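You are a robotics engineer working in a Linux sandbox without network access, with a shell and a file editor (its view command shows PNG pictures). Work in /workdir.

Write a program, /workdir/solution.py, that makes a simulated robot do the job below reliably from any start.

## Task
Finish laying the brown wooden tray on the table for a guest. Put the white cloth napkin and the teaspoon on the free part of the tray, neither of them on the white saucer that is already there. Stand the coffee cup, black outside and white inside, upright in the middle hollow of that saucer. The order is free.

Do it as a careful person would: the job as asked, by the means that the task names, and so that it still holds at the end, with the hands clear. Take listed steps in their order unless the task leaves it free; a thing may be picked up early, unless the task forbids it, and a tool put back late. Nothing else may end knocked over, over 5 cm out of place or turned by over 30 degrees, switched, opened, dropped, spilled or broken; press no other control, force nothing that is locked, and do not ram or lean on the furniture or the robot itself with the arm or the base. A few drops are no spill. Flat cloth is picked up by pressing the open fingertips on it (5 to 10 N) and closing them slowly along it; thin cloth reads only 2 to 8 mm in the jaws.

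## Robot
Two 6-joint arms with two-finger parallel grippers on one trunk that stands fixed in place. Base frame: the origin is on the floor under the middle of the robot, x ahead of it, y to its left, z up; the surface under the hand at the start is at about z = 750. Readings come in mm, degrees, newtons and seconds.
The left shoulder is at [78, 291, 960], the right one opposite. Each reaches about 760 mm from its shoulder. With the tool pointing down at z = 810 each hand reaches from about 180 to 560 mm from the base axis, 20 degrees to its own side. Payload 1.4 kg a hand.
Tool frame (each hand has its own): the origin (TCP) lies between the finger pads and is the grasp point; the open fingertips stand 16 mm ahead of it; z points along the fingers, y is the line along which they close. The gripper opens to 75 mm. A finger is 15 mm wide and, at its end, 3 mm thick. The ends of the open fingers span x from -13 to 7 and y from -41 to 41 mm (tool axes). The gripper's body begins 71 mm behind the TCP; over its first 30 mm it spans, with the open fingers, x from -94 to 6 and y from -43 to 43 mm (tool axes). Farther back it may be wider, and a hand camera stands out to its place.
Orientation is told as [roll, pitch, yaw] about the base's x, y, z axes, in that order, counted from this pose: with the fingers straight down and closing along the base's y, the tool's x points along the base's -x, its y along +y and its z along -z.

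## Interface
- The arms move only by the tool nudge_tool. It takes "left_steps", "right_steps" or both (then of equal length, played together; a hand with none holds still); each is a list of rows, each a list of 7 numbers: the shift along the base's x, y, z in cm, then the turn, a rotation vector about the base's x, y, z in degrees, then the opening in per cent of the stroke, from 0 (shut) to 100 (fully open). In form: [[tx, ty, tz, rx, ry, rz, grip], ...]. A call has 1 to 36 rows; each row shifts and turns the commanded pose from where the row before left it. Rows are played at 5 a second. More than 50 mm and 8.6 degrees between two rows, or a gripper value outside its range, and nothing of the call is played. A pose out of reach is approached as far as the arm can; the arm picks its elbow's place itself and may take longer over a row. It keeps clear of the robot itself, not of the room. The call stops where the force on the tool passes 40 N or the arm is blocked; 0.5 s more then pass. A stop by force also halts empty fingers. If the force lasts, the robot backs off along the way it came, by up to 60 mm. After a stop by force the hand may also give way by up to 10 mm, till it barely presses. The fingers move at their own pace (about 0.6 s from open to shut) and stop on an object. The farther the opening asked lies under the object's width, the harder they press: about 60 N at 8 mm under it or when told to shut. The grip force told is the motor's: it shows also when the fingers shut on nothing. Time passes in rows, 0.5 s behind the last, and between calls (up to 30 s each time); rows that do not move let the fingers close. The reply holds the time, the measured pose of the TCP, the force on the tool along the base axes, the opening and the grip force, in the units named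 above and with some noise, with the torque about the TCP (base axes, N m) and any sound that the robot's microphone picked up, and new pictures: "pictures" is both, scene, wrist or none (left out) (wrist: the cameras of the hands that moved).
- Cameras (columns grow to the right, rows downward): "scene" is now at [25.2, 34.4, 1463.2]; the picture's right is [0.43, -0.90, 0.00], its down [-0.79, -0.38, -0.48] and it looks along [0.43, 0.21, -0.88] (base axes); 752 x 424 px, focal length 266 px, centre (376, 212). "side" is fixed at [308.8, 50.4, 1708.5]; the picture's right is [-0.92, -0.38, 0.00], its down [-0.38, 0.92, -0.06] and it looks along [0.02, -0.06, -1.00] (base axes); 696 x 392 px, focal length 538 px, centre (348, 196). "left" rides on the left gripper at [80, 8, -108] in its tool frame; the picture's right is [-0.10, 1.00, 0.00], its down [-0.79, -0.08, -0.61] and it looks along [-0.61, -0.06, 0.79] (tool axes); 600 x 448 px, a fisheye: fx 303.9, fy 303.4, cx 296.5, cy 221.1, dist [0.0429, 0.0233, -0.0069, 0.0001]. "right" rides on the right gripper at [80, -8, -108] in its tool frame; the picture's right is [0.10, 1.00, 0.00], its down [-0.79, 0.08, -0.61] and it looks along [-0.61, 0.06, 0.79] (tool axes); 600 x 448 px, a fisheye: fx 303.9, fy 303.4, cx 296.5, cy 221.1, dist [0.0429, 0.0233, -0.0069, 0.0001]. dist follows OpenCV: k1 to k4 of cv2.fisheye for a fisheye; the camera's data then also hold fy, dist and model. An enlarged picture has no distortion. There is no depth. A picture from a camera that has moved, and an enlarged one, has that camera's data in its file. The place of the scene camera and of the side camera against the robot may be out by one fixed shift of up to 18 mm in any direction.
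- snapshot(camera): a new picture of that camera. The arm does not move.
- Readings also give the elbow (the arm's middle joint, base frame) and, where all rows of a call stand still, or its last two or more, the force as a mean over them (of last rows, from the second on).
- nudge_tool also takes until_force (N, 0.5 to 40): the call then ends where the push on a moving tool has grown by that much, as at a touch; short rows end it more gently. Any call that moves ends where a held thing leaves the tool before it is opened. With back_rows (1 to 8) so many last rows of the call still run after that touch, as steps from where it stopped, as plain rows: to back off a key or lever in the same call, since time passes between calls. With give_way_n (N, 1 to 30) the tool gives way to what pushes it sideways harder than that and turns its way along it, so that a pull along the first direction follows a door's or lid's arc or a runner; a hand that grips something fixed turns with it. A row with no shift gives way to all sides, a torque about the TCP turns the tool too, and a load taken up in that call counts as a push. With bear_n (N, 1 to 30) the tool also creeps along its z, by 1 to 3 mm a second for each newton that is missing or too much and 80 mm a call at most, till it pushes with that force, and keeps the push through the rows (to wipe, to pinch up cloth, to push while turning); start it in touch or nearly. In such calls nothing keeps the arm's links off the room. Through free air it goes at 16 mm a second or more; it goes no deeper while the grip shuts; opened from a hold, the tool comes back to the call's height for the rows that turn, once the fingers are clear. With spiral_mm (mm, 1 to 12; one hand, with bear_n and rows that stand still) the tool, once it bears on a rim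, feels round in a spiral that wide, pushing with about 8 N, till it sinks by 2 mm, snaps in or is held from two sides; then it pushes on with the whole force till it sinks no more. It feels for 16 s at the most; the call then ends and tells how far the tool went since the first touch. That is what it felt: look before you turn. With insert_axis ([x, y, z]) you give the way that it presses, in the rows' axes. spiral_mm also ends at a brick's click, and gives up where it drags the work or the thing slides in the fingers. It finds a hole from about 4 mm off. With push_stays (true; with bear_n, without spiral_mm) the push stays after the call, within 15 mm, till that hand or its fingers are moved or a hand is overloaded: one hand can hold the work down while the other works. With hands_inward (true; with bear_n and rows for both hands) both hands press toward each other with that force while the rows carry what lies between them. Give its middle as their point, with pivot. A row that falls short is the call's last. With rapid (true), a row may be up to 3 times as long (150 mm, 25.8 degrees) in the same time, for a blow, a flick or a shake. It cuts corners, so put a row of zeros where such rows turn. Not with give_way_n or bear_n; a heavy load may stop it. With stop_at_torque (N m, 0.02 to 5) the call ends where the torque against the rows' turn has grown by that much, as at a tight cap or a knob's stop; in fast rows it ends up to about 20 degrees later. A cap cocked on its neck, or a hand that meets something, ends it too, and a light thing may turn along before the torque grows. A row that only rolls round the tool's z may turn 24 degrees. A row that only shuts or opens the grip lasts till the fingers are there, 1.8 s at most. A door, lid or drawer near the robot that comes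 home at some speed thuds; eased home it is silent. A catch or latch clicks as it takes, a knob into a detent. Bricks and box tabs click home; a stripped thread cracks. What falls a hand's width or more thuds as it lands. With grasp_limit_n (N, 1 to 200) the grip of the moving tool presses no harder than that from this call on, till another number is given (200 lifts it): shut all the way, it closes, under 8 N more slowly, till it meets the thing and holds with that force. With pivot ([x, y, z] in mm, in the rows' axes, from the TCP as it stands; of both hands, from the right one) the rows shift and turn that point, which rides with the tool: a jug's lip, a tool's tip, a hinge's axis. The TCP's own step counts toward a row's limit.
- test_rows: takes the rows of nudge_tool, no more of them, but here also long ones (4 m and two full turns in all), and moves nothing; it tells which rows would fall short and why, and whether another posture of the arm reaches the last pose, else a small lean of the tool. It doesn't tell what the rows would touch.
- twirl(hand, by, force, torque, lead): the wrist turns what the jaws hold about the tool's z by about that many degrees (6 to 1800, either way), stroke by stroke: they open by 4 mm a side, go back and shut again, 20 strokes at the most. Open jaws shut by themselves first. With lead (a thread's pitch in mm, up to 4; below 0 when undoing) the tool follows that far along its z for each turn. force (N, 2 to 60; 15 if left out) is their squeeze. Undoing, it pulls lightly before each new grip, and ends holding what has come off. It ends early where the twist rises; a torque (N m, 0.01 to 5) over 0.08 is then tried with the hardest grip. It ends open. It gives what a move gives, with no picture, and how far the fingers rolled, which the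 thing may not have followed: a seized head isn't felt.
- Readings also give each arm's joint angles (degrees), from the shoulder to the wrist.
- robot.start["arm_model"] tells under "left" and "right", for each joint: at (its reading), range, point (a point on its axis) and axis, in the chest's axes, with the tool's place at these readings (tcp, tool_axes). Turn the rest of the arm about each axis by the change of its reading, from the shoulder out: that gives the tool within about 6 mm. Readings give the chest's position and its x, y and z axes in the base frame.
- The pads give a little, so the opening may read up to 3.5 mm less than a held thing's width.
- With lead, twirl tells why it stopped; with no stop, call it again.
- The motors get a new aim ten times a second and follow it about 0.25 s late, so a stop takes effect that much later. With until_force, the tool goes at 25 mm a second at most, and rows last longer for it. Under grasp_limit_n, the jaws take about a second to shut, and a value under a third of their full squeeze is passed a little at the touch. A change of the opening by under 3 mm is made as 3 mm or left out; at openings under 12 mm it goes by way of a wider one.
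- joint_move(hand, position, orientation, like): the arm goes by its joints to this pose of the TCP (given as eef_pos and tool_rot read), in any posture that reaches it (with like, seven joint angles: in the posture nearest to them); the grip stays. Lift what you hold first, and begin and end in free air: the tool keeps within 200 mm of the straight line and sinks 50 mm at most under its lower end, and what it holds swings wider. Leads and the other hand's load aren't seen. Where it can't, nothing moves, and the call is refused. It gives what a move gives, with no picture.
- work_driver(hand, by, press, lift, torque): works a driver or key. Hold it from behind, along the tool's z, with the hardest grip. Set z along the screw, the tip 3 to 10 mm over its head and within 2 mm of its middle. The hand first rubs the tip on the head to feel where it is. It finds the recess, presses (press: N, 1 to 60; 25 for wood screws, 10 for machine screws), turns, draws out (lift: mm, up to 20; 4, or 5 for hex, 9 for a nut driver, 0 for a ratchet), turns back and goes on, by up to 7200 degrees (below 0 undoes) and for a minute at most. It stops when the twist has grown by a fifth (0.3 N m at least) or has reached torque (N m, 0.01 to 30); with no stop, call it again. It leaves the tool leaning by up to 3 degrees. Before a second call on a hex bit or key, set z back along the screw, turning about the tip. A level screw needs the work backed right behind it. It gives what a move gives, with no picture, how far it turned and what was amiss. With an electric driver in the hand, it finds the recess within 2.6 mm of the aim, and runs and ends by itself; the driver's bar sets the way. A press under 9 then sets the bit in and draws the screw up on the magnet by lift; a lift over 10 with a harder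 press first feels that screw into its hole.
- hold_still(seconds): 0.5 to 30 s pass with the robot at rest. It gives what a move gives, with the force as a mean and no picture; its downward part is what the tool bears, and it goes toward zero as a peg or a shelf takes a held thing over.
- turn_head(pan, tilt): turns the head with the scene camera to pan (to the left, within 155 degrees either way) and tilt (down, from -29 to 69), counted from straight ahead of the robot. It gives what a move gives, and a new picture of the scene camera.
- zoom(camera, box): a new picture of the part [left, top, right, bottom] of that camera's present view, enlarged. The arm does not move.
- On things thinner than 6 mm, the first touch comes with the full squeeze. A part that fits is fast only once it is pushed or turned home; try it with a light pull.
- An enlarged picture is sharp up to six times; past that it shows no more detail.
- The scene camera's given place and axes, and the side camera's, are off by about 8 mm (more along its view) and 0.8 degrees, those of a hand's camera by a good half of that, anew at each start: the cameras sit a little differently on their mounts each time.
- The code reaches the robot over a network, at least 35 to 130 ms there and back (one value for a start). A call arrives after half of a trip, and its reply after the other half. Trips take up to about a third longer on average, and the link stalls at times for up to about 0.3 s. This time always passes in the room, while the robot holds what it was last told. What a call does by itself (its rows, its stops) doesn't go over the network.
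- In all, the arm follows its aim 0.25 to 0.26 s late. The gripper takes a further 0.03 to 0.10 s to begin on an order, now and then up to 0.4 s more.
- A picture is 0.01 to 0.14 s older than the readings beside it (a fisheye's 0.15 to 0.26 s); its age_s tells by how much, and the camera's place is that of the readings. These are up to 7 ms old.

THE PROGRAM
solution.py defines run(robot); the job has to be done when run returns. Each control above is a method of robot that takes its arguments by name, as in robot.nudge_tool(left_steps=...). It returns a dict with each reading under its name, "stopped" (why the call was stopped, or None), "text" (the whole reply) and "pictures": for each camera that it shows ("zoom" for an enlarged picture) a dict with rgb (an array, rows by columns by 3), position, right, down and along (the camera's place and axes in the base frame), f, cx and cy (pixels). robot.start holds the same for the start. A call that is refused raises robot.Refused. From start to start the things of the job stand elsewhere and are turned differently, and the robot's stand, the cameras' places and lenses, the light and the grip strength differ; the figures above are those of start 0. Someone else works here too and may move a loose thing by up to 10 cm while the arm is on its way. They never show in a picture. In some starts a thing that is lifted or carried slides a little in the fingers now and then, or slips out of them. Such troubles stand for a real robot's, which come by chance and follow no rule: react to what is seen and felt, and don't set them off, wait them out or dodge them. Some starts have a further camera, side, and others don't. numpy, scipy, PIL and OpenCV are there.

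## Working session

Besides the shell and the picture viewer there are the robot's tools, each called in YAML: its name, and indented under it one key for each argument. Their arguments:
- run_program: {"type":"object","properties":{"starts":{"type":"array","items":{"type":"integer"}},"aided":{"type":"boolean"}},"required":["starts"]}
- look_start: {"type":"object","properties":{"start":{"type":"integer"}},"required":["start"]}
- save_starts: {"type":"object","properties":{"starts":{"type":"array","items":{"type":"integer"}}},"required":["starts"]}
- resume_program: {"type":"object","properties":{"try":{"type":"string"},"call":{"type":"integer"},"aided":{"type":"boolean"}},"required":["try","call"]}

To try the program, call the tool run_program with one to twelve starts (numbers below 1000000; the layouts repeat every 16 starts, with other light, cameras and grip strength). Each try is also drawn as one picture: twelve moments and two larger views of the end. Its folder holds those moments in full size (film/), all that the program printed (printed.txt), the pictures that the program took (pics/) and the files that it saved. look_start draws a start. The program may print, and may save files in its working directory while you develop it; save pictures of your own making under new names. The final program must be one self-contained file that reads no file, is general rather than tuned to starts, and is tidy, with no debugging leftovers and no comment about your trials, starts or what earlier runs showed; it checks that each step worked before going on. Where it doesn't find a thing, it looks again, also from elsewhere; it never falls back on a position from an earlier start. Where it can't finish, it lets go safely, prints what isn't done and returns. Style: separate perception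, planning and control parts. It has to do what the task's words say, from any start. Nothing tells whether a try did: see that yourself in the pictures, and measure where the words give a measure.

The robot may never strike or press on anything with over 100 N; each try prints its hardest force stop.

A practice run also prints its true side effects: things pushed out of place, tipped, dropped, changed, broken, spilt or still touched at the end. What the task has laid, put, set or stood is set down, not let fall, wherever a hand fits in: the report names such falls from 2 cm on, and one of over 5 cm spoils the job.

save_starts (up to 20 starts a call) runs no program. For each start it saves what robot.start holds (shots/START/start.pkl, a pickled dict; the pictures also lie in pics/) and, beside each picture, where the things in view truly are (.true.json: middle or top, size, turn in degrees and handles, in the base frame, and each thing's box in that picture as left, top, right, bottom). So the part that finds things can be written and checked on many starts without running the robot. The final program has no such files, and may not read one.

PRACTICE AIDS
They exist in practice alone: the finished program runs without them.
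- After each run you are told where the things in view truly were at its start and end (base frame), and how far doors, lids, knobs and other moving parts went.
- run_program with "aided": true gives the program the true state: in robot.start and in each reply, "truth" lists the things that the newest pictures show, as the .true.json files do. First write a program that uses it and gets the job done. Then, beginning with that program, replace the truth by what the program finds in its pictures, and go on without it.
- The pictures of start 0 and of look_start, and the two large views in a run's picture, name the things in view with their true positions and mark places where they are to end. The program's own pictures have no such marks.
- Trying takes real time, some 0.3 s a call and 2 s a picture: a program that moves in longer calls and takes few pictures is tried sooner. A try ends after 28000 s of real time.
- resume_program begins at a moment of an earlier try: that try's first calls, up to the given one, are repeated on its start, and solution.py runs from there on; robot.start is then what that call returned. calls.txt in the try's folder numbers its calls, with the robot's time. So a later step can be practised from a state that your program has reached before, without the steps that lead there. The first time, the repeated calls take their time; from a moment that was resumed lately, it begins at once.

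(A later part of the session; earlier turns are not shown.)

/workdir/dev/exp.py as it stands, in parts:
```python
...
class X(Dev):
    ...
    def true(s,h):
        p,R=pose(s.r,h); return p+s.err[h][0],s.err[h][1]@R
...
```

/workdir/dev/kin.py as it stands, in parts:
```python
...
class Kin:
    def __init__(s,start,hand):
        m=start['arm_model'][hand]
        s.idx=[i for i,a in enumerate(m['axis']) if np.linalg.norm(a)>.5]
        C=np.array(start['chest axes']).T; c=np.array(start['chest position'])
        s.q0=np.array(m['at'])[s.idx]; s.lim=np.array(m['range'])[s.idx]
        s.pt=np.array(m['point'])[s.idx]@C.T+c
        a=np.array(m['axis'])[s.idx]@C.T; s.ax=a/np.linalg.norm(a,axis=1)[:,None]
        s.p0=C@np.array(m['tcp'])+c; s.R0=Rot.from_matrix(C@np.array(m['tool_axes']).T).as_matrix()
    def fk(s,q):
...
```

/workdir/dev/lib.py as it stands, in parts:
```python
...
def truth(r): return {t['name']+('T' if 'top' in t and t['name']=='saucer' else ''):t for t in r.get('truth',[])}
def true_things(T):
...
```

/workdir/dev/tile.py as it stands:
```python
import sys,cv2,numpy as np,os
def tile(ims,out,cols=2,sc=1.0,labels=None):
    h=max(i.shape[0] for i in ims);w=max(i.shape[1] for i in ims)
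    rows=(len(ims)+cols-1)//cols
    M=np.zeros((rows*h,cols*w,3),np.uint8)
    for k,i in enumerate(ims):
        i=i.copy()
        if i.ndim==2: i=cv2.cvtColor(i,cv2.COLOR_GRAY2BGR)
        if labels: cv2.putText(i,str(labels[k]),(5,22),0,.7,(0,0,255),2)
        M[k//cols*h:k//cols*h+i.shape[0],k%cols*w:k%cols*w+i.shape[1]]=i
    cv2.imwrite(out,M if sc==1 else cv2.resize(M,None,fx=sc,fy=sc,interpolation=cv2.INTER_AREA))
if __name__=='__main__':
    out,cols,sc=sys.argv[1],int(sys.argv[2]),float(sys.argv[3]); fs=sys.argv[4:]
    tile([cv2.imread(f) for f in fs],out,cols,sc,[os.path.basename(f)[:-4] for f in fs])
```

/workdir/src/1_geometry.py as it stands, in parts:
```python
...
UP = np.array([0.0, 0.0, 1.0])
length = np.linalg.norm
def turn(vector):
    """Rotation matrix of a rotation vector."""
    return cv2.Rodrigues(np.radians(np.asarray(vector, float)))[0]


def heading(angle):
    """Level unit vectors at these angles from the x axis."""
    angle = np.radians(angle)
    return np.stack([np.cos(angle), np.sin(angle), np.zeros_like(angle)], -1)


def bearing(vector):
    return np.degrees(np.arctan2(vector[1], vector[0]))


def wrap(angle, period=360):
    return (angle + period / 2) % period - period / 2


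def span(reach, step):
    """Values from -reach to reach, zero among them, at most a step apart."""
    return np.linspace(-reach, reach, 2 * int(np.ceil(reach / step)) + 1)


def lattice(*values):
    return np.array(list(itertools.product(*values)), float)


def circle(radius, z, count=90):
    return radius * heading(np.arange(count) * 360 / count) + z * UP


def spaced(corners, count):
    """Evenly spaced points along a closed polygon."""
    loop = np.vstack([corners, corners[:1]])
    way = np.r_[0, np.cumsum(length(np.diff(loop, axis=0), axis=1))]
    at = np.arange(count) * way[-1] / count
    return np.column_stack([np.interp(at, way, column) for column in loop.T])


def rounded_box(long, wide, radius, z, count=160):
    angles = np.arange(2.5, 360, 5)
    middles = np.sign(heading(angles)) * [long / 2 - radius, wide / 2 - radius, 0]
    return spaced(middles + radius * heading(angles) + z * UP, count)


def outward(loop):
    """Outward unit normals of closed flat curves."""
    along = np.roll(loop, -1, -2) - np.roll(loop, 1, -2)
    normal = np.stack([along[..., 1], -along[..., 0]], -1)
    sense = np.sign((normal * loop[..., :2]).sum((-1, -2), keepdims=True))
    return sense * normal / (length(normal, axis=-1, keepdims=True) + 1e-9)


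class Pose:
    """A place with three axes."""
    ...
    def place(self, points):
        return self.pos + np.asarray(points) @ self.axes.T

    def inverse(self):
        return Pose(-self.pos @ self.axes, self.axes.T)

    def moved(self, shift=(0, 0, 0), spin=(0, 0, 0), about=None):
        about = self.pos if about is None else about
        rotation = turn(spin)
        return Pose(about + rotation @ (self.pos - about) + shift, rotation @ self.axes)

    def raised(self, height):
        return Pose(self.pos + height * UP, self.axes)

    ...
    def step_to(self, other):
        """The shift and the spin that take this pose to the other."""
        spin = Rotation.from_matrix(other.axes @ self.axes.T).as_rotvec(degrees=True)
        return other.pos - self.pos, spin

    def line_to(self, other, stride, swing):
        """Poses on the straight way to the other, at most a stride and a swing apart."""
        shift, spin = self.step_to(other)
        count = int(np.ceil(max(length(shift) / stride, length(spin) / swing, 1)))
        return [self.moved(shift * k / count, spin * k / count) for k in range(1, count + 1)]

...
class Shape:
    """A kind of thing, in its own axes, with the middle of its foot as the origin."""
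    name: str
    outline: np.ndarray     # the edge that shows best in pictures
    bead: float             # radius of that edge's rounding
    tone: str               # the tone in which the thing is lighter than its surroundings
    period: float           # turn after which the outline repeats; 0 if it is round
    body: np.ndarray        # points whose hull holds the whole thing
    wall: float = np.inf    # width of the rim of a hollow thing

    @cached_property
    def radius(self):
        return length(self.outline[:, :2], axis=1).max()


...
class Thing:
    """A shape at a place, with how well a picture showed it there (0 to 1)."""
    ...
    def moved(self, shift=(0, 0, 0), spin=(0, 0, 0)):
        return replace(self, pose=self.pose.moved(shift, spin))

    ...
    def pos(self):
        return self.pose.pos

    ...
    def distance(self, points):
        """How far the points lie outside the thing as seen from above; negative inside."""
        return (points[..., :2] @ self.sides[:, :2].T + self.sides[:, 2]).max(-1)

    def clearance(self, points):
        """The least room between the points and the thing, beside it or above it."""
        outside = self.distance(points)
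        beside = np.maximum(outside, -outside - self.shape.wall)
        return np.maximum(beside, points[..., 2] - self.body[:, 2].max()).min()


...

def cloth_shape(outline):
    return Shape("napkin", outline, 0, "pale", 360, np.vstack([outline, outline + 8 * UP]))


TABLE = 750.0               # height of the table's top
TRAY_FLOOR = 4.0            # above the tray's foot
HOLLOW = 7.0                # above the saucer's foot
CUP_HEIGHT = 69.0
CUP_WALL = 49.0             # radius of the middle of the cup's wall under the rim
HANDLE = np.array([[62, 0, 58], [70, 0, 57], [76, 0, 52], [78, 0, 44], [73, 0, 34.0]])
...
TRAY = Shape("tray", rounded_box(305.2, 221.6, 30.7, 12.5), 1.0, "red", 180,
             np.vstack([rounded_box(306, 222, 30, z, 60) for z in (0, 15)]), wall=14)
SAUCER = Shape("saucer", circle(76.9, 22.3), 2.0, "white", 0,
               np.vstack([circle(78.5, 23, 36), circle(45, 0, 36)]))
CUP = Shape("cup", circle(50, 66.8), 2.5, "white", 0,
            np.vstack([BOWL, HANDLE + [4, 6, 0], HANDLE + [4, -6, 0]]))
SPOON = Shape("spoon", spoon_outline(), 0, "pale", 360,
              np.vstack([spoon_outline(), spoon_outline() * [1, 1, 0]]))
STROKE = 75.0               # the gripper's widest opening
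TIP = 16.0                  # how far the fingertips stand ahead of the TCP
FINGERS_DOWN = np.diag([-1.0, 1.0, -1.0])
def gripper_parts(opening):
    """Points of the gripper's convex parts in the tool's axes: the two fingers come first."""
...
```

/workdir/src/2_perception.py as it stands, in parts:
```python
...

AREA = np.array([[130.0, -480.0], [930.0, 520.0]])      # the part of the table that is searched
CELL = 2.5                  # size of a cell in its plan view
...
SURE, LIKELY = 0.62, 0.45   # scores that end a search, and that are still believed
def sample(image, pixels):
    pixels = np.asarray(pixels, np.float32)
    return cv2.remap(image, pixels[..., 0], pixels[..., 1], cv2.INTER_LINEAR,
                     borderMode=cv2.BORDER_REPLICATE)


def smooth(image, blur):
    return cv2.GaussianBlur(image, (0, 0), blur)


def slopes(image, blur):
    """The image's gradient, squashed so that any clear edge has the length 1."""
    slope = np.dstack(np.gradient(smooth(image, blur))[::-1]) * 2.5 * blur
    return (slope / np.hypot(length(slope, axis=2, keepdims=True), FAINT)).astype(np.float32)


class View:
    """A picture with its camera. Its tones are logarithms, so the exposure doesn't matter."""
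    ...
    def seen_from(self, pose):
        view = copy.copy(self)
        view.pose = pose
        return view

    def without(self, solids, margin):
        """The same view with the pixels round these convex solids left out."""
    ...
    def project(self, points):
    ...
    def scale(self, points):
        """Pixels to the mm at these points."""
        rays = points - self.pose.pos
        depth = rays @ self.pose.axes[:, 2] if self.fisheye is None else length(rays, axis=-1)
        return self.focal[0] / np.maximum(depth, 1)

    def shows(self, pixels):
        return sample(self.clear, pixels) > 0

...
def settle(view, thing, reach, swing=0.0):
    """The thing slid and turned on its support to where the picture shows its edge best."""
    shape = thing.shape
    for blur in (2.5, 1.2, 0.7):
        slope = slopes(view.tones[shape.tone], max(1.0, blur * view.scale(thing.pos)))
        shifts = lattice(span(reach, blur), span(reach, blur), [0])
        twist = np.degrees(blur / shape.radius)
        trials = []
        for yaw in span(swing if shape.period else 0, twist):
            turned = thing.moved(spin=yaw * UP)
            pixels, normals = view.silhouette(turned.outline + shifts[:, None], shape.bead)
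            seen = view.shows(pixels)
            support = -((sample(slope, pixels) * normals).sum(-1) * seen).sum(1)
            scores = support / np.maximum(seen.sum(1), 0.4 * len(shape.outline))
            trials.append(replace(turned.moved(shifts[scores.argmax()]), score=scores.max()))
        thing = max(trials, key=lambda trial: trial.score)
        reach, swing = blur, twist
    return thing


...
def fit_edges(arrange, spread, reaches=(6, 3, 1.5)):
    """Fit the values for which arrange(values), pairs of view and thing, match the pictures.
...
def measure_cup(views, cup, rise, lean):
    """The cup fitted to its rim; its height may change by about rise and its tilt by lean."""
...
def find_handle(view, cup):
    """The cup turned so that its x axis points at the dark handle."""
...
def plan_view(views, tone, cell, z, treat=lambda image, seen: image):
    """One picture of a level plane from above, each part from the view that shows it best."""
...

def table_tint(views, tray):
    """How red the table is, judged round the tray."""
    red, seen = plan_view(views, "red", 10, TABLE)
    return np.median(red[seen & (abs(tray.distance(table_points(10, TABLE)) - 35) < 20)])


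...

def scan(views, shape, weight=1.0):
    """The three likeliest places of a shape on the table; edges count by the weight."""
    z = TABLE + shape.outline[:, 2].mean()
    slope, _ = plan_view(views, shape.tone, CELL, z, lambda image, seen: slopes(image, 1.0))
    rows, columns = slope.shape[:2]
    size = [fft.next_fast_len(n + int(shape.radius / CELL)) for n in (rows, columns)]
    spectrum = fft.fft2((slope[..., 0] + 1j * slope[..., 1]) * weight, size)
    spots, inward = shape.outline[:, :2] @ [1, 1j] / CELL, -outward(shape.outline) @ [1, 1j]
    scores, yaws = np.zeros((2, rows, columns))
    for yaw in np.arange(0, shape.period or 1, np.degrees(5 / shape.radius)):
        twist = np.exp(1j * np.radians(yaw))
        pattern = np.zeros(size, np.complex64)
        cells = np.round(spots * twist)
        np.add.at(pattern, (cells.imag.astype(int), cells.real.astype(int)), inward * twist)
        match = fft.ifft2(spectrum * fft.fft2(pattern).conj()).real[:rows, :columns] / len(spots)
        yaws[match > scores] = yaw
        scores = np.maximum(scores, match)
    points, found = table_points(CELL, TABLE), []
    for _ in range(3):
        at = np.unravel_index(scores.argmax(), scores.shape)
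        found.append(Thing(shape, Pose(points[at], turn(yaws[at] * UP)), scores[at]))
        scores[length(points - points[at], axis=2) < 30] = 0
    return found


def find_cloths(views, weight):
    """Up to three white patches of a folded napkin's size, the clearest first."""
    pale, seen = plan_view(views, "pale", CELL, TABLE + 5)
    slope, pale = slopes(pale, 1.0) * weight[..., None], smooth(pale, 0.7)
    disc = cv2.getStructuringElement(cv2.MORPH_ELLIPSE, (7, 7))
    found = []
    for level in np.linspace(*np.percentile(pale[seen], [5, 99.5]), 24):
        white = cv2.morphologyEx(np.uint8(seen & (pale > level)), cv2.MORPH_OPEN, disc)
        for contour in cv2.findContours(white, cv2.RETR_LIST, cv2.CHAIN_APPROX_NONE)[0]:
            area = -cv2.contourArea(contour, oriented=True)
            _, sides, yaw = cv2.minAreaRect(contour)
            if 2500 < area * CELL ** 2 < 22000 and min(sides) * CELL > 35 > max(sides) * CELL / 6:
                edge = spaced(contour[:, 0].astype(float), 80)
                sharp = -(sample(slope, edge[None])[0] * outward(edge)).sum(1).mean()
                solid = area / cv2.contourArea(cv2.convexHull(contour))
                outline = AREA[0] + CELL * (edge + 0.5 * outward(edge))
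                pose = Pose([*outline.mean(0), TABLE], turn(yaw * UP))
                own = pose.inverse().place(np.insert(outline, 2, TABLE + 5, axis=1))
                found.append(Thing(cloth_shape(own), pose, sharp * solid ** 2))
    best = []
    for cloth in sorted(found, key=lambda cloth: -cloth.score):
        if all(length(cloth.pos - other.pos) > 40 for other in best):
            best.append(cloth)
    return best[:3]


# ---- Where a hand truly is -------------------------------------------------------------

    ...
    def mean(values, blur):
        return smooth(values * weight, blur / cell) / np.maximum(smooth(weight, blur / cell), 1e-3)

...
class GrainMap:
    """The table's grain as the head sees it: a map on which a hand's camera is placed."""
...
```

View /workdir/dev/t.png

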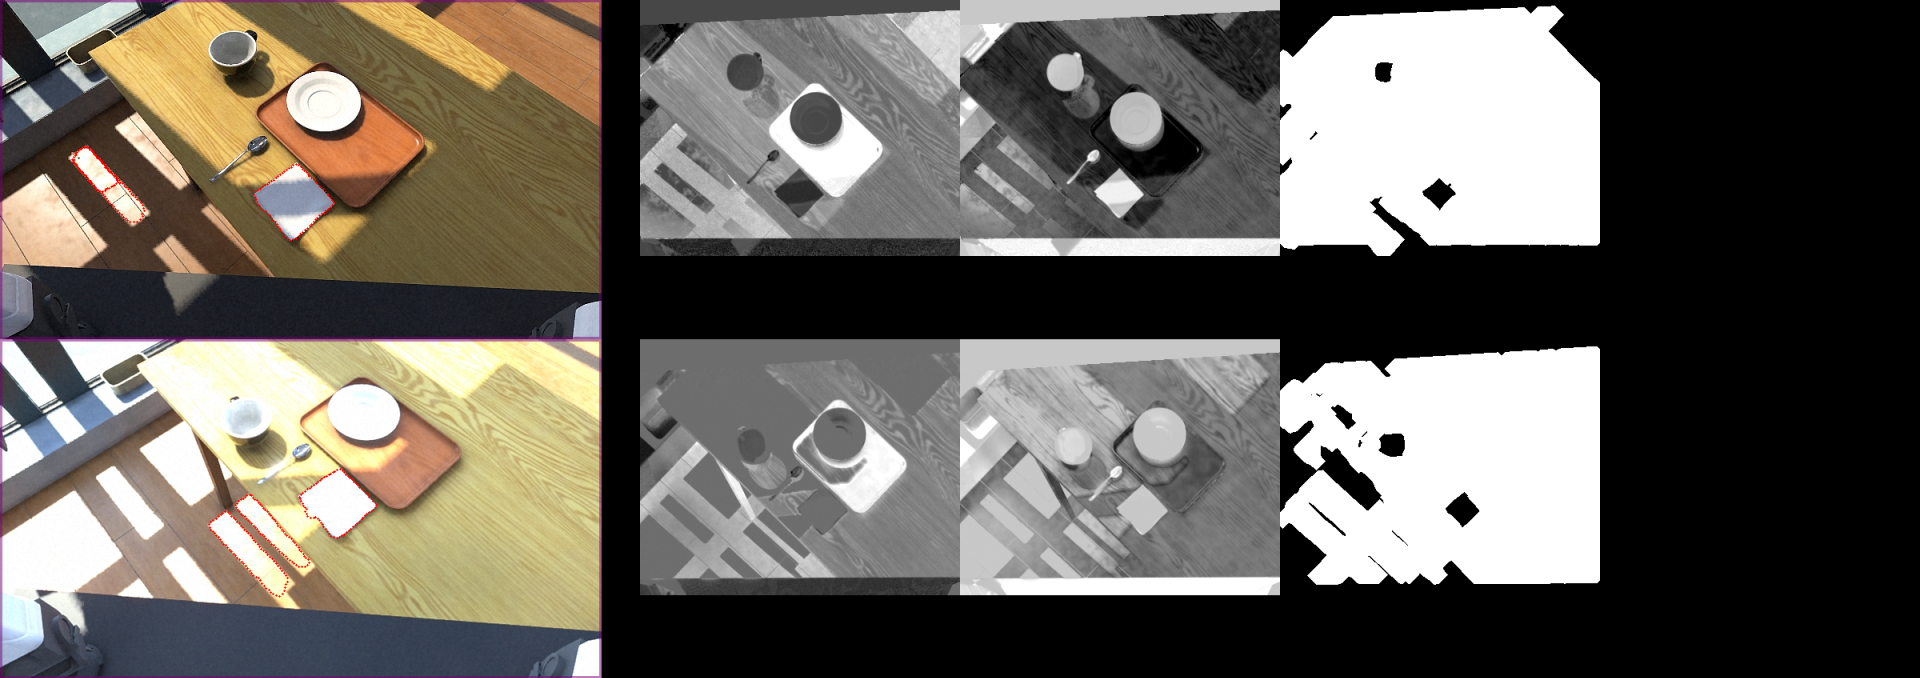

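```bash
cd /workdir && cat runs/007_start0/printed.txt | cut -c1-260 | head -12; python3 - <<'EOF'
import pickle
L=pickle.load(open('/workdir/runs/007_start0/log.pkl','rb'))
for t,r in L:
    if t in('p_bear','p_close'): print(t,r['stopped'],'|',r['text'][:200].replace('\n',' '))
    if t=='loc': print(list(r.keys()))
EOF
cd /workdir/src && python3 - <<'EOF'
s=open('1_geometry.py').read()
s=s.replace('''    wall: float = np.inf    # width of the rim of a hollow thing
''','''    wall: float = np.inf    # width of the rim of a hollow thing
    exact: bool = True      # whether the outline holds to a millimetre
''')
s=s.replace('''def cloth_shape(outline):
    return Shape("napkin", outline, 0, "pale", 360, np.vstack([outline, outline + 8 * UP]))
''','''def cloth_shape(outline):
    """The napkin with this outline; the narrower it lies, the higher its ridge stands."""
    ridge = np.clip(112 - np.ptp(outline[:, :2], axis=0).min(), 6, 30)
    return Shape("napkin", outline, 0, "pale", 360, np.vstack([outline, outline + ridge * UP]),
                 exact=False)
''')
s=s.replace('''CUP_HEIGHT = 69.0
''','''NAPKIN_SIDE = 110.0         # as it lies folded
CUP_HEIGHT = 69.0
''').replace('np.clip(112 - np.ptp','np.clip(NAPKIN_SIDE - np.ptp')
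open('1_geometry.py','w').write(s)

s=open('2_perception.py').read()
a=s.index('def table_tint('); b=s.index('def scan(views')
s=s[:a]+s[b:]
s=s.replace('''def scan(views, shape, weight=1.0):
    """The three likeliest places of a shape on the table; edges count by the weight."""''','''def scan(views, shape):
    """The three likeliest places of a shape on the table."""''')
s=s.replace("fft.fft2((slope[..., 0] + 1j * slope[..., 1]) * weight, size)","fft.fft2(slope[..., 0] + 1j * slope[..., 1], size)")
s=s.replace("AREA = np.array([[130.0, -480.0], [930.0, 520.0]])","AREA = np.array([[130.0, -470.0], [870.0, 470.0]])")
s=s.replace("for blur in (2.5, 1.2, 0.7):","for blur in (2.5, 1.2, 0.7) if shape.exact else (2.5,):")
a=s.index('def find_cloths('); b=s.index('# ---- Where a hand truly is')
s=s[:a]+'''def find_cloths(views):
    """Up to three white patches of about a folded napkin's size, the likeliest first."""
    pale, seen = plan_view(views, "pale", CELL, TABLE + 5)
    slope, pale = slopes(pale, 1.0), smooth(pale, 0.7)
    disc = cv2.getStructuringElement(cv2.MORPH_ELLIPSE, (7, 7))
    found = []
    for level in np.linspace(*np.percentile(pale[seen], [5, 99.5]), 24):
        white = cv2.morphologyEx(np.uint8(seen & (pale > level)), cv2.MORPH_OPEN, disc)
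        for contour in cv2.findContours(white, cv2.RETR_LIST, cv2.CHAIN_APPROX_NONE)[0]:
            area = -cv2.contourArea(contour, oriented=True)
            if area * CELL ** 2 < 2500:
                continue
            _, sides, yaw = cv2.minAreaRect(contour)
            misfit = np.hypot(max(sides) * CELL - NAPKIN_SIDE - 5,
                              (min(sides) * CELL - NAPKIN_SIDE + 5) / 1.5)
            solid = area / cv2.contourArea(cv2.convexHull(contour))
            edge = spaced(contour[:, 0].astype(float), 80)
            sharp = -(sample(slope, edge[None])[0] * outward(edge)).sum(1).mean()
            outline = AREA[0] + CELL * (edge + 0.5 * outward(edge))
            pose = Pose([*outline.mean(0), TABLE], turn(yaw * UP))
            own = pose.inverse().place(np.insert(outline, 2, TABLE + 5, axis=1))
            found.append(Thing(cloth_shape(own), pose, sharp * solid / (1 + (misfit / 80) ** 2)))
    best = []
    for cloth in sorted(found, key=lambda cloth: -cloth.score):
        if all(length(cloth.pos - other.pos) > 40 for other in best):
            best.append(cloth)
    return best[:3]


'''+s[b:]
s+='''

# ---- Keeping track of the table --------------------------------------------------------

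class Head:
    """The head camera. It is turned to the table once and then only zooms."""

    def __init__(self, robot):
        self.robot = robot
        self.whole = View(robot.turn_head(pan=0, tilt=58)["pictures"]["scene"])
        self.error = np.zeros(6)

    def corrected(self, view):
        return view.seen_from(view.pose.moved(self.error[:3], self.error[3:]))

    def look_at(self, point, radius):
        pixels = self.corrected(self.whole).project(circle(radius, 0, 16) + point)
        size = np.array(self.whole.clear.shape[::-1])
        low = np.clip(pixels.min(0), 0, size - 24)
        high = np.clip(pixels.max(0), low + 24, size)
        reply = self.robot.zoom(camera="scene", box=[int(value) for value in (*low, *high)])
        return self.corrected(View(reply["pictures"]["zoom"]))

    def look_over(self, tiles):
        """The whole area, and close-ups of it in so many tiles each way."""
        middle = np.append(AREA.mean(0) - [20, 0], TABLE)
        offsets = np.linspace(-1, 1, 2 * tiles + 1)[1::2]
        return [self.look_at(middle, 400)] + [self.look_at(middle + offset, 420 / tiles)
                                              for offset in lattice(300 * offsets, 380 * offsets, [0])]

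    def calibrate(self, views, things):
        """Correct the camera's height and lean, so that known things show in their true shapes."""
        def arrange(values):
            error, moves = values[:3], values[3:].reshape(-1, 3)
            placed = [thing.moved([x, y, 0], yaw * UP) for thing, (x, y, yaw) in zip(things, moves)]
            return [(view.seen_from(view.pose.moved(error[0] * UP, [*error[1:], 0])), thing)
                    for view in views for thing in placed]

        values, _ = fit_edges(arrange, [10, 1, 1] + [40, 40, 3] * len(things), (8, 4, 2))
        self.error[2:5] += values[:3]


def best_view(views, thing):
    return max(views, key=lambda view: view.shows(view.project(thing.outline)[None]).mean() ** 4
               * view.scale(thing.pos))


class Scout:
    """Finds the things and keeps the scene: each found thing under its name."""

    SHAPES = {"tray": TRAY, "saucer": SAUCER, "cup": CUP, "spoon": SPOON, "napkin": None}

    def __init__(self, robot, look_from_hands):
        self.head = Head(robot)
        self.looks = [lambda: self.head.look_over(2), lambda: self.head.look_over(3), look_from_hands]
        self.scene = {}
        self.doubts = []        # things that the head found where a hand then saw none
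        views = self.head.look_over(2)
        marks = []
        for shape in (TRAY, SAUCER, CUP):
            guess = self.stood(scan(views, shape)[0])
            marks.append(settle(best_view(views, guess), guess, 8, 3))
        self.head.calibrate(views, [mark for mark in marks if mark.score > LIKELY])
        views = [self.head.corrected(view) for view in views]
        self.survey({0: views})
        self.grain = GrainMap([self.bare(view, 4) for view in views])

    def bare(self, view, margin, names=("saucer", "cup", "spoon", "napkin")):
        """The view without these things."""
        return view.without([self.scene[name].body for name in names if name in self.scene], margin)

    def stood(self, thing):
        """The thing upright on whatever lies under its middle."""
        tray, saucer = self.scene.get("tray"), self.scene.get("saucer")
        level = TABLE
        if thing.shape is SAUCER or thing.shape is not TRAY and tray and tray.distance(thing.pos) < 0:
            level += TRAY_FLOOR
        if thing.shape in (CUP, SPOON) and saucer and saucer.distance(thing.pos) < -25:
            level = saucer.pos[2] + HOLLOW
        return replace(thing, pose=Pose([*thing.pos[:2], level], turn(thing.pose.yaw * UP)))

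    def doubted(self, thing):
        return any(other.shape.name == thing.shape.name and length(other.pos - thing.pos) < 10
                   for other in self.doubts)

    def survey(self, taken=None):
        """Find all things anew: where they were last, then with ever more thorough looks."""
        taken = dict(taken or {})
        earlier, self.scene = self.scene, {}
        for name, shape in self.SHAPES.items():
            found = [self.inspect(earlier[name])] if name in earlier else []
            for stage, look in enumerate(self.looks):
                if self.merit(found) > (LIKELY if stage else SURE):
                    break
                views = taken[stage] = taken.get(stage) or look()
                for guess in scan(views, shape) if shape else self.cloths(views):
                    found.append(self.inspect(guess, views if stage == 2 else None))
                    if self.merit(found) > SURE:
                        break
            found = [thing for thing in found if thing.score > LIKELY]
            if found:
                self.scene[name] = max(found, key=lambda thing: self.merit([thing]))

    def merit(self, things):
        return max([thing.score * (0.75 if self.doubted(thing) else 1) for thing in things] + [0])

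    def cloths(self, views):
        return find_cloths([self.bare(view, 2, ("saucer", "cup", "spoon")) for view in views])

    def inspect(self, guess, views=None):
        """Measure the thing near a guess, in one of the views or else in a close-up."""
        guess = self.stood(guess)
        shape = guess.shape
        view = best_view(views, guess) if views else self.head.look_at(
            guess.outline.mean(0), shape.radius + 45)
        if not shape.exact:
            near = [cloth for cloth in self.cloths([view]) if length(cloth.pos - guess.pos) < 60]
            return self.stood(near[0]) if near else replace(guess, score=0)
        thing = settle(view, guess, 15, 6)
        if shape is CUP and thing.score > LIKELY:
            fitted = measure_cup([view], thing, 0.5, 6)
            thing = find_handle(view, fitted if fitted.score > LIKELY else thing)
        return thing
'''
open('2_perception.py','w').write(s)
EOF
cat > 3_planning.py <<'EOF'


# ======================================================================================
# Planning
# ======================================================================================

ORDER = ("napkin", "spoon", "cup")
HOVER = 105.0               # height above a grasp from which a hand finds its own place
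LIFT = {"napkin": 64.0, "spoon": 34.0, "cup": 42.0}


class Kinematics:
    """One arm's joints, from the robot's own model."""

    def __init__(self, start, hand):
        model = start["arm_model"][hand]
        chest = Pose(start["chest position"], np.transpose(start["chest axes"]))
        joints = length(model["axis"], axis=1) > 0.5
        self.rest = np.array(model["at"])[joints]
        self.points = chest.place(np.array(model["point"])[joints])
        self.axes = np.array(model["axis"])[joints] @ chest.axes.T
        self.axes /= length(self.axes, axis=1, keepdims=True)
        self.tool = chest @ Pose(model["tcp"],
                                 Rotation.from_matrix(np.transpose(model["tool_axes"])).as_matrix())
        self.limits = np.array(model["range"])[joints] + [7, -7]
        self.limits[2, 0] = 38      # a straighter elbow leaves no reach to make up for sagging
        self.base = self.points[0]

    def forward(self, angles):
        """The tool's pose, and each joint's point and axis."""
        link, points, axes = Pose([0, 0, 0]), [], []
        for point, axis, angle in zip(self.points, self.axes, angles - self.rest):
            points.append(link.place(point))
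            axes.append(link.axes @ axis)
            link = link.moved(spin=angle * axes[-1], about=points[-1])
        return link @ self.tool, np.array(points), np.array(axes)

    def solve(self, pose, seed=None):
        """Joint angles that give the pose, well inside their ranges, or None."""
        swing = bearing(pose.pos - self.base) - bearing(self.tool.pos - self.base)
        angles = np.array([self.rest[0] + wrap(swing) * self.axes[0, 2], 45, 70, 70, 90, 0]
                          if seed is None else seed, float)
        for _ in range(25):
            tool, points, axes = self.forward(angles)
            shift, spin = tool.step_to(pose)
            error = np.r_[shift, 200 * np.radians(spin)]
            if length(error) < 0.5:
                return angles
            rates = np.vstack([np.cross(axes, tool.pos - points).T, 200 * axes.T])
            step = np.degrees(np.linalg.solve(rates.T @ rates + 25 * np.eye(6), rates.T @ error))
            angles, before = np.clip(angles + step * min(1, 30 / abs(step).max()), *self.limits.T), angles
            if abs(angles - before).max() < 0.02:
                break
        return None

    def strain(self, pose):
        """A cost for a stretched arm and a twisted wrist; infinite out of reach."""
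        angles = self.solve(pose) if length(pose.pos - self.base) < 740 else None
        if angles is None:
            return np.inf
        return 0.7 * max(0, 60 - angles[2]) + 0.2 * max(0, abs(angles[5]) - 70)


@dataclass(frozen=True)
class Plan:
    """How one hand takes a thing to its place. The poses are the tool's."""
    hand: str
    thing: Thing
    goal: Thing
    opening: float
    grasp: Pose
    release: Pose
    route: list = None      # from above the grasp to above the release


def seat_error(cup, saucer):
    return length((cup.pos - saucer.pos)[:2])


def is_laid(scene, name):
    """Whether the scene shows the thing where the task wants it."""
    if not {name, "tray", "saucer"} <= scene.keys():
        return False
    thing, tray, saucer = scene[name], scene["tray"], scene["saucer"]
    if name == "cup":
        return seat_error(thing, saucer) < 5.5 and thing.pose.tilt < 4
    overhang = tray.distance(thing.outline).max()
    return overhang < (5 if name == "napkin" else -6) and saucer.distance(thing.outline).min() > 2


def roomiest(scene, shape, yaw, others):
    """The place on the tray's floor, at this yaw, with most room to its rim and to the others."""
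    tray = scene["tray"]
    pose = Pose([0, 0, 0], turn(yaw * UP))
    spots = tray.pose.place(lattice(span(110, 4), span(80, 4), [TRAY_FLOOR]))
    points = spots[:, None] + pose.place(shape.outline[::2])
    rooms = [-tray.distance(points).max(1) - TRAY.wall + 5,
             scene["saucer"].distance(points).min(1) - 8]
    rooms += [other.distance(points).min(1) for other in others]
    crowding = np.exp(-np.array(rooms) / 6).sum(0)
    return Thing(shape, pose.moved(spots[crowding.argmin()]))


def goals(scene, name):
    """Where the thing may be laid; a napkin's x axis runs along the ridge that the pinch leaves."""
    tray, saucer = scene["tray"], scene["saucer"]
    if name == "cup":
        return [Thing(CUP, Pose(saucer.pos + HOLLOW * UP))]
    if name == "spoon":
        others = [scene["napkin"]] if "napkin" in scene else []
        return [roomiest(scene, SPOON, tray.pose.yaw + flip, others) for flip in (0, 180)]
    away = -np.sign(tray.pose.inverse().place(saucer.pos))
    strip = Thing(SPOON, tray.pose @ Pose([58 * away[0], 66 * away[1], TRAY_FLOOR]))
    spoon = scene["spoon"] if is_laid(scene, "spoon") else strip
    pinched = cloth_shape(rounded_box(NAPKIN_SIDE, 0.85 * NAPKIN_SIDE, 5, 5, 80))
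    return [roomiest(scene, pinched, tray.pose.yaw + 90, [spoon])]


def from_above(point, yaw, pitch=0, roll=0):
    """The tool with its fingertips at the point, leaning about its y and its x axis."""
    axes = turn(yaw * UP) @ turn([roll, 0, 0]) @ turn([0, -pitch, 0]) @ FINGERS_DOWN
    return Pose(point - TIP * axes[:, 2], axes)


def rim_grasp(cup, azimuth, side, lean):
    """The tool astride the cup's wall at this azimuth, leaning along the rim to one side."""
    out, along = heading(azimuth), side * heading(azimuth + 90)
    down = turn(5 * heading(azimuth + 90)) @ -UP
    sine, cosine = np.sin(np.radians(lean)), np.cos(np.radians(lean))
    x, z = down * sine - along * cosine, down * cosine + along * sine
    own = Pose(CUP_WALL * out + (CUP_HEIGHT - 9) * UP, np.column_stack([x, np.cross(z, x), z]))
    return cup.pose @ own


def flat_options(thing, goal):
    """Groups of grasps and releases for the napkin or the spoon, each with its cost.

    Any grasp of a group goes with any release of it.
    """
    if thing.shape is SPOON:
        for along, flip, pitch in itertools.product((-8, 4, -24, -40), (0, 180), (0, 15, 30)):
            start, end = (item.pose.place([along, 0, 0]) for item in (thing, goal))
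            grasp = from_above(start, thing.pose.yaw + flip, pitch)
            yield ([(0.5 * abs(along + 8) + 0.6 * pitch + 0.5 * (34 - opening), grasp, opening)
                    for opening in (34, 24, 17)],
                   [(0.6 * abs(roll), from_above(end, goal.pose.yaw + flip, pitch, roll))
                    for roll in (0, 10, -10, 18, -18, 26, -26, 33, -33)])
        return
    sides = np.ptp(thing.shape.outline[:, :2], axis=0)
    yield ([(pitch + 0.5 * (sides.max() - sides[quarter % 2]),
             from_above(thing.pos, thing.pose.yaw + 90 * quarter, pitch),
             min(STROKE, sides[1 - quarter % 2] - 12))
            for quarter in range(4) for pitch in (0, 15, 30)],
           [(0.7 * pitch + 2 * abs(roll), from_above(goal.pos, goal.pose.yaw + flip, pitch, roll))
            for flip in (0, 180) for pitch in (0, 15, 30) for roll in (0, 10, -10)])


def cup_options(cup, goal, eye):
    """The same for the cup: away from its handle, and with its rim in the head's view at the end."""
    def hidden(pose):
        view = eye.without([pose.place(part) for part in gripper_parts(7)], 0)
        return 1 - view.shows(view.project(goal.outline)[None]).mean()

    for side, lean in itertools.product((-1, 1), (25, 35, 43, 50, 56)):
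        releases = [rim_grasp(goal, azimuth, side, lean) for azimuth in range(0, 360, 15)]
        yield ([(lean + 0.3 * max(0, 70 - abs(azimuth)), rim_grasp(cup, azimuth, side, lean), 42)
                for azimuth in range(-165, 181, 15) if abs(azimuth) >= 45],
               [(60 * hidden(pose), pose) for pose in releases])


def crowding(pose, opening, others):
    """A cost for the gripper's nearness to other things; infinite if it would hit china."""
    points = pose.place(np.vstack(gripper_parts(opening)))
    cost = 0
    for other in others:
        room = other.clearance(points)
        if room < 4 and other.shape in (CUP, SAUCER):
            return np.inf
        cost += 3 * np.clip(8 - room, 0, 16)
    return cost


def find_route(kinematics, plan, others):
    """A low way for the held thing, bent round or at last lifted over what stands in it."""
    name = plan.thing.shape.name
    load = (lattice(span(55, 15), span(25, 25), [0, 52]) if name == "napkin"
            else plan.grasp.inverse().place(plan.thing.body))
    points = np.vstack(gripper_parts(7) + [load])
    across = heading(bearing(plan.release.pos - plan.grasp.pos) + 90)
    for rise, aside in [(0, 0), (0, 70), (0, -70), (8, 0), (0, 150), (0, -150), (20, 0), (55, 0)]:
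        start, end = (pose.raised(TABLE + LIFT[name] + rise - thing.pos[2])
                      for pose, thing in ((plan.grasp, plan.thing), (plan.release, plan.goal)))
        shift, spin = start.step_to(end)
        middle = start.moved(shift / 2 + aside * across, spin / 2)
        route = [start] + start.line_to(middle, 14, 4) + middle.line_to(end, 14, 4)
        if any(other.clearance(pose.place(points)) < 7 for pose in route[2:-2] for other in others):
            continue
        angles = kinematics.solve(start)
        for pose in route[::3]:
            angles = None if angles is None else kinematics.solve(pose, angles)
        if angles is not None:
            return route
    return None


def make_plan(scene, name, arms, eye):
    """The cheapest workable plan for the thing, or None."""
    thing = scene[name]
    others = [other for other in scene.values() if other is not thing]
    beside = [other for other in others if other.distance(thing.pos) > 0 or other.shape is TRAY]
    plans = []
    for goal in goals(scene, name):
        groups = cup_options(thing, goal, eye) if name == "cup" else flat_options(thing, goal)
        for (grasps, releases), (hand, arm) in itertools.product(groups, arms.items()):
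            strain = arm.kinematics.strain
            starts = [(cost + strain(pose) + crowding(pose, opening, beside), pose, opening)
                      for cost, pose, opening in grasps]
            starts = [start for start in starts if start[0] < np.inf]
            ends = [(cost + strain(pose) + crowding(pose, 30, others), pose)
                    for cost, pose in releases if starts]
            for (first, grasp, opening), (last, release) in itertools.product(starts, ends):
                if last < np.inf:
                    cost = first + last + 0.08 * length(grasp.step_to(release)[1])
                    plans.append((cost, Plan(hand, thing, goal, opening, grasp, release)))
    for _, plan in sorted(plans, key=lambda entry: entry[0])[:40]:
        kinematics = arms[plan.hand].kinematics
        if kinematics.solve(plan.grasp.raised(HOVER)) is not None:
            route = find_route(kinematics, plan, others)
            if route:
                return replace(plan, route=route)
    return None
EOF
cat > /workdir/dev/p3.py <<'EOF'
from lib import *
import json
class A: pass
for s in map(int,sys.argv[1:] or range(16)):
    st=pickle.load(open(f'shots/{s}/start.pkl','rb')); T={}
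    for f in glob.glob(f'shots/{s}/pics/*.true.json'): T.update(truth({'truth':json.load(open(f))['things']}))
    S=true_things(T); arms={}
    n=S['napkin']; S['napkin']=Thing(cloth_shape(rounded_box(110,110,5,5,80)),Pose(n.pos,turn(46*UP)))
    for h in('left','right'): arms[h]=A(); arms[h].kinematics=Kinematics(st,h)
    eye=View(load('006_start2')[1][1]['pictures']['scene']) if s==0 or 'eye' not in dir() else eye
    print(s,end=' ')
    for name in ORDER:
        t0=time.time(); p=make_plan(S,name,arms,eye)
        if p is None: print(name,'NONE',end=' | '); continue
        k=arms[p.hand].kinematics; q1,q2=k.solve(p.grasp),k.solve(p.release); uv=S['tray'].pose.inverse().place(p.goal.pos)[:2]
        print(f'{name[:3]} {p.hand[0]} o{p.opening:.0f} tilt {p.grasp.tilt:.0f}/{p.release.tilt:.0f} el {q1[2]:.0f}/{q2[2]:.0f} roll {q1[5]:.0f}/{q2[5]:.0f} n{len(p.route)} z{p.route[0].pos[2]:.0f}', f'az {wrap(bearing(p.grasp.pos-p.thing.pos)-bearing(p.thing.pos-k.base)):.0f}/{wrap(bearing(p.release.pos-p.goal.pos)-bearing(p.goal.pos-k.base)):.0f}' if name=='cup' else uv.round().astype(int),f'{time.time()-t0:.0f}s',end=' | ')
        S[name]=p.goal
    print()
EOF
cd /workdir && python3 dev/p3.py
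```

```text
loc [-5.2 10.3 -4.3] [ 2.5 -2.1  3.1] 322 841
p_bear [287.  -13.9 772.5] t=19.0 p=[292.2, -24.2, 776.8] rot=[-0.2, 2.6, 43.0] F=[0.2, 0.6, 0.8] gap=75.0 gf=0.1 stop=None
p_close [287.9 -14.7 765.2] t=28.4 p=[293.1, -25.0, 769.5] rot=[-0.3, 2.8, 42.9] F=[-2.5, -3.0, 11.1] gap=4.2 gf=18.5 stop=None
p_lift [283.5 -20.1 807.4] t=30.4 p=[288.7, -30.4, 811.7] rot=[-0.4, 4.4, 43.0] F=[4.7, 4.4, -3.4] gap=4.0 gf=18.3 stop=None
{'name': 'cloth napkin', 'centre': [285.0, -21.0, 788.0], 'corners': [[274.0, -80.0, 782.0], [335.0, 0.0, 779.0], [312.0, 34.0, 758.0], [230.0, -31.0, 768.0]], 'top_z': 820.0, 'own_corners': [[312.0, 34.0, 758.0], [306.0, 23.0, 756.0], [301.0, 30.0, 769.0], [3
p_bear [ 421.7 -175.2  783.7] t=36.1 p=[426.9, -185.5, 788.0] rot=[-0.4, 1.4, 42.5] F=[-0.6, 0.0, 1.6] gap=4.0 gf=18.6 stop=None
p_open [ 420.7 -176.3  780.9] t=38.7 p=[425.9, -186.6, 785.2] rot=[-0.4, 1.7, 42.6] F=[-1.0, -0.1, 0.3] gap=75.0 gf=0.1 stop=None
p_up [ 416.8 -177.4  889.2] t=40.6 p=[422.0, -187.7, 893.5] rot=[0.1, 3.0, 42.8] F=[-3.2, -0.8, -2.7] gap=75.0 gf=0.1 stop=None
[ 417.565 -177.845  754.   ] {'name': 'cloth napkin', 'centre': [428.0, -182.0, 764.0], 'corners': [[493.0, -172.0, 756.0], [448.0, -116.0, 755.0], [358.0, -188.0, 764.0], [420.0, -249.0, 755.0]], 'top_z': 786.0, 'own_corners': [[448.0, -116.0, 755.0], [433.0,
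['stopped', 'text', 'taken', 'truth', 'pictures']
p_bear None | time: 19.0 left_eef_pos: [328.7, 201.2, 860.3] left_tool_rot: [-0.4, -44.7, -99.6] left_contact_force: [-2.3, -0.3, 0.3] left_mean force: [-2.84, -0.08, 0.09] left_ft_torque: [0.04, 0.03, 0.0] left_fi
p_close None | time: 28.4 left_eef_pos: [329.0, 201.1, 860.6] left_tool_rot: [-0.3, -44.7, -99.7] left_contact_force: [-2.2, -0.2, -0.1] left_mean force: [-2.45, -0.02, 0.32] left_ft_torque: [0.06, 0.07, 0.0] left_f
p_bear None | time: 36.1 left_eef_pos: [329.2, 201.0, 860.7] left_tool_rot: [-0.2, -44.7, -99.8] left_contact_force: [-1.2, 0.6, -0.8] left_mean force: [-2.04, 0.12, 0.66] left_ft_torque: [0.06, 0.08, 0.04] left_fi
0 nap r o75 tilt 0/0 el 109/100 roll 89/58 n17 z830 [ 83  28] 0s | spo r o34 tilt 0/0 el 68/98 roll 20/-9 n15 z800 [ 59 -72] 4s | cup l o42 tilt 25/25 el 89/56 roll -8/20 n25 z852 az 87/114 3s | 
1 nap r o75 tilt 0/0 el 89/62 roll 75/51 n17 z830 [ 86  28] 0s | spo l o34 tilt 0/18 el 66/50 roll -36/-82 n19 z800 [ 59 -72] 3s | cup l o42 tilt 56/56 el 72/43 roll -6/3 n21 z852 az -99/-84 2s | 
2 nap r o75 tilt 0/0 el 108/91 roll 81/52 n17 z830 [ 83  28] 0s | spo r o34 tilt 0/0 el 55/95 roll -77/-16 n23 z800 [ 59 -72] 3s | cup l o42 tilt 35/35 el 80/50 roll 70/21 n19 z852 az 159/115 3s | 
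3 nap r o75 tilt 0/0 el 105/78 roll 73/47 n17 z830 [ 82  28] 0s | spo r o34 tilt 0/0 el 85/84 roll -2/-22 n17 z800 [ 59 -72] 3s | cup r o42 tilt 35/35 el 60/72 roll 32/-15 n19 z852 az -126/-78 4s | 
4 nap r o75 tilt 0/0 el 73/52 roll 83/59 n17 z830 [ 83  28] 0s | spo l o34 tilt 0/10 el 78/58 roll 34/81 n19 z800 [ 59 -72] 2s | cup l o42 tilt 43/43 el 60/56 roll -15/12 n29 z852 az 74/106 3s | 
5 nap r o75 tilt 0/0 el 93/85 roll 89/61 n17 z830 [ 83  28] 0s | spo l o34 tilt 0/0 el 93/63 roll -18/-83 n25 z800 [ 59 -72] 2s | cup l o42 tilt 35/35 el 65/64 roll 11/1 n17 z852 az 105/95 2s | 
6 nap r o75 tilt 0/0 el 93/75 roll 82/56 n17 z830 [ 83  28] 0s | spo l o34 tilt 0/10 el 91/63 roll -3/89 n21 z800 [ 59 -72] 2s | cup l o42 tilt 43/43 el 66/63 roll 47/16 n17 z852 az 142/110 3s | 
7 nap r o75 tilt 0/0 el 93/75 roll 82/56 n17 z830 [ 83  28] 0s | spo r o34 tilt 0/0 el 57/70 roll 94/-14 n27 z800 [ 59 -72] 3s | cup l o42 tilt 43/43 el 93/63 roll -7/16 n27 z852 az 85/110 2s | 
8 nap r o75 tilt 0/0 el 73/52 roll 83/59 n17 z830 [ 83  28] 0s | spo l o34 tilt 0/10 el 80/60 roll -20/83 n25 z800 [ 59 -72] 2s | cup l o42 tilt 43/43 el 57/55 roll -10/12 n19 z852 az 80/106 3s | 
9 nap r o75 tilt 0/0 el 73/52 roll 83/59 n17 z830 [ 83  28] 0s | spo l o34 tilt 0/10 el 80/59 roll 2/83 n19 z800 [ 59 -72] 3s | cup l o42 tilt 43/43 el 66/55 roll 69/12 n23 z852 az 158/106 3s | 
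10 nap r o75 tilt 0/0 el 93/75 roll 82/56 n17 z830 [ 83  28] 0s | spo l o34 tilt 0/10 el 79/62 roll 4/87 n19 z800 [ 59 -72] 3s | cup l o42 tilt 43/43 el 110/63 roll -2/16 n23 z852 az 92/110 3s | 
11 nap r o75 tilt 0/0 el 93/85 roll 89/61 n17 z830 [ 83  28] 0s | spo l o34 tilt 0/0 el 119/65 roll 63/89 n19 z800 [ 59 -72] 2s | cup l o42 tilt 35/35 el 65/64 roll -39/1 n27 z852 az 53/95 2s | 
12 nap r o75 tilt 0/0 el 93/75 roll 82/56 n17 z830 [ 83  28] 0s | spo l o34 tilt 0/10 el 86/62 roll 48/87 n23 z800 [ 59 -72] 2s | cup l o42 tilt 43/43 el 71/63 roll -15/16 n25 z852 az 76/110 3s | 
13 nap r o75 tilt 0/0 el 93/85 roll 89/61 n17 z830 [ 83  28] 0s | spo l o34 tilt 0/0 el 93/63 roll -18/-83 n25 z800 [ 59 -72] 2s | cup l o42 tilt 35/35 el 71/64 roll -10/1 n25 z852 az 82/94 2s | 
14 nap r o75 tilt 0/0 el 89/60 roll 75/51 n17 z830 [ 83  28] 0s | spo l o34 tilt 0/18 el 58/52 roll -15/-85 n25 z800 [ 59 -72] 3s | cup r o42 tilt 50/50 el 60/80 roll 9/-9 n21 z852 az -102/-80 4s | 
15 nap r o75 tilt 0/0 el 93/75 roll 82/56 n17 z830 [ 83  28] 0s | spo l o34 tilt 0/10 el 88/62 roll -2/89 n21 z800 [ 59 -72] 2s | cup l o42 tilt 43/43 el 75/63 roll -9/16 n27 z852 az 81/110 3s | 
```

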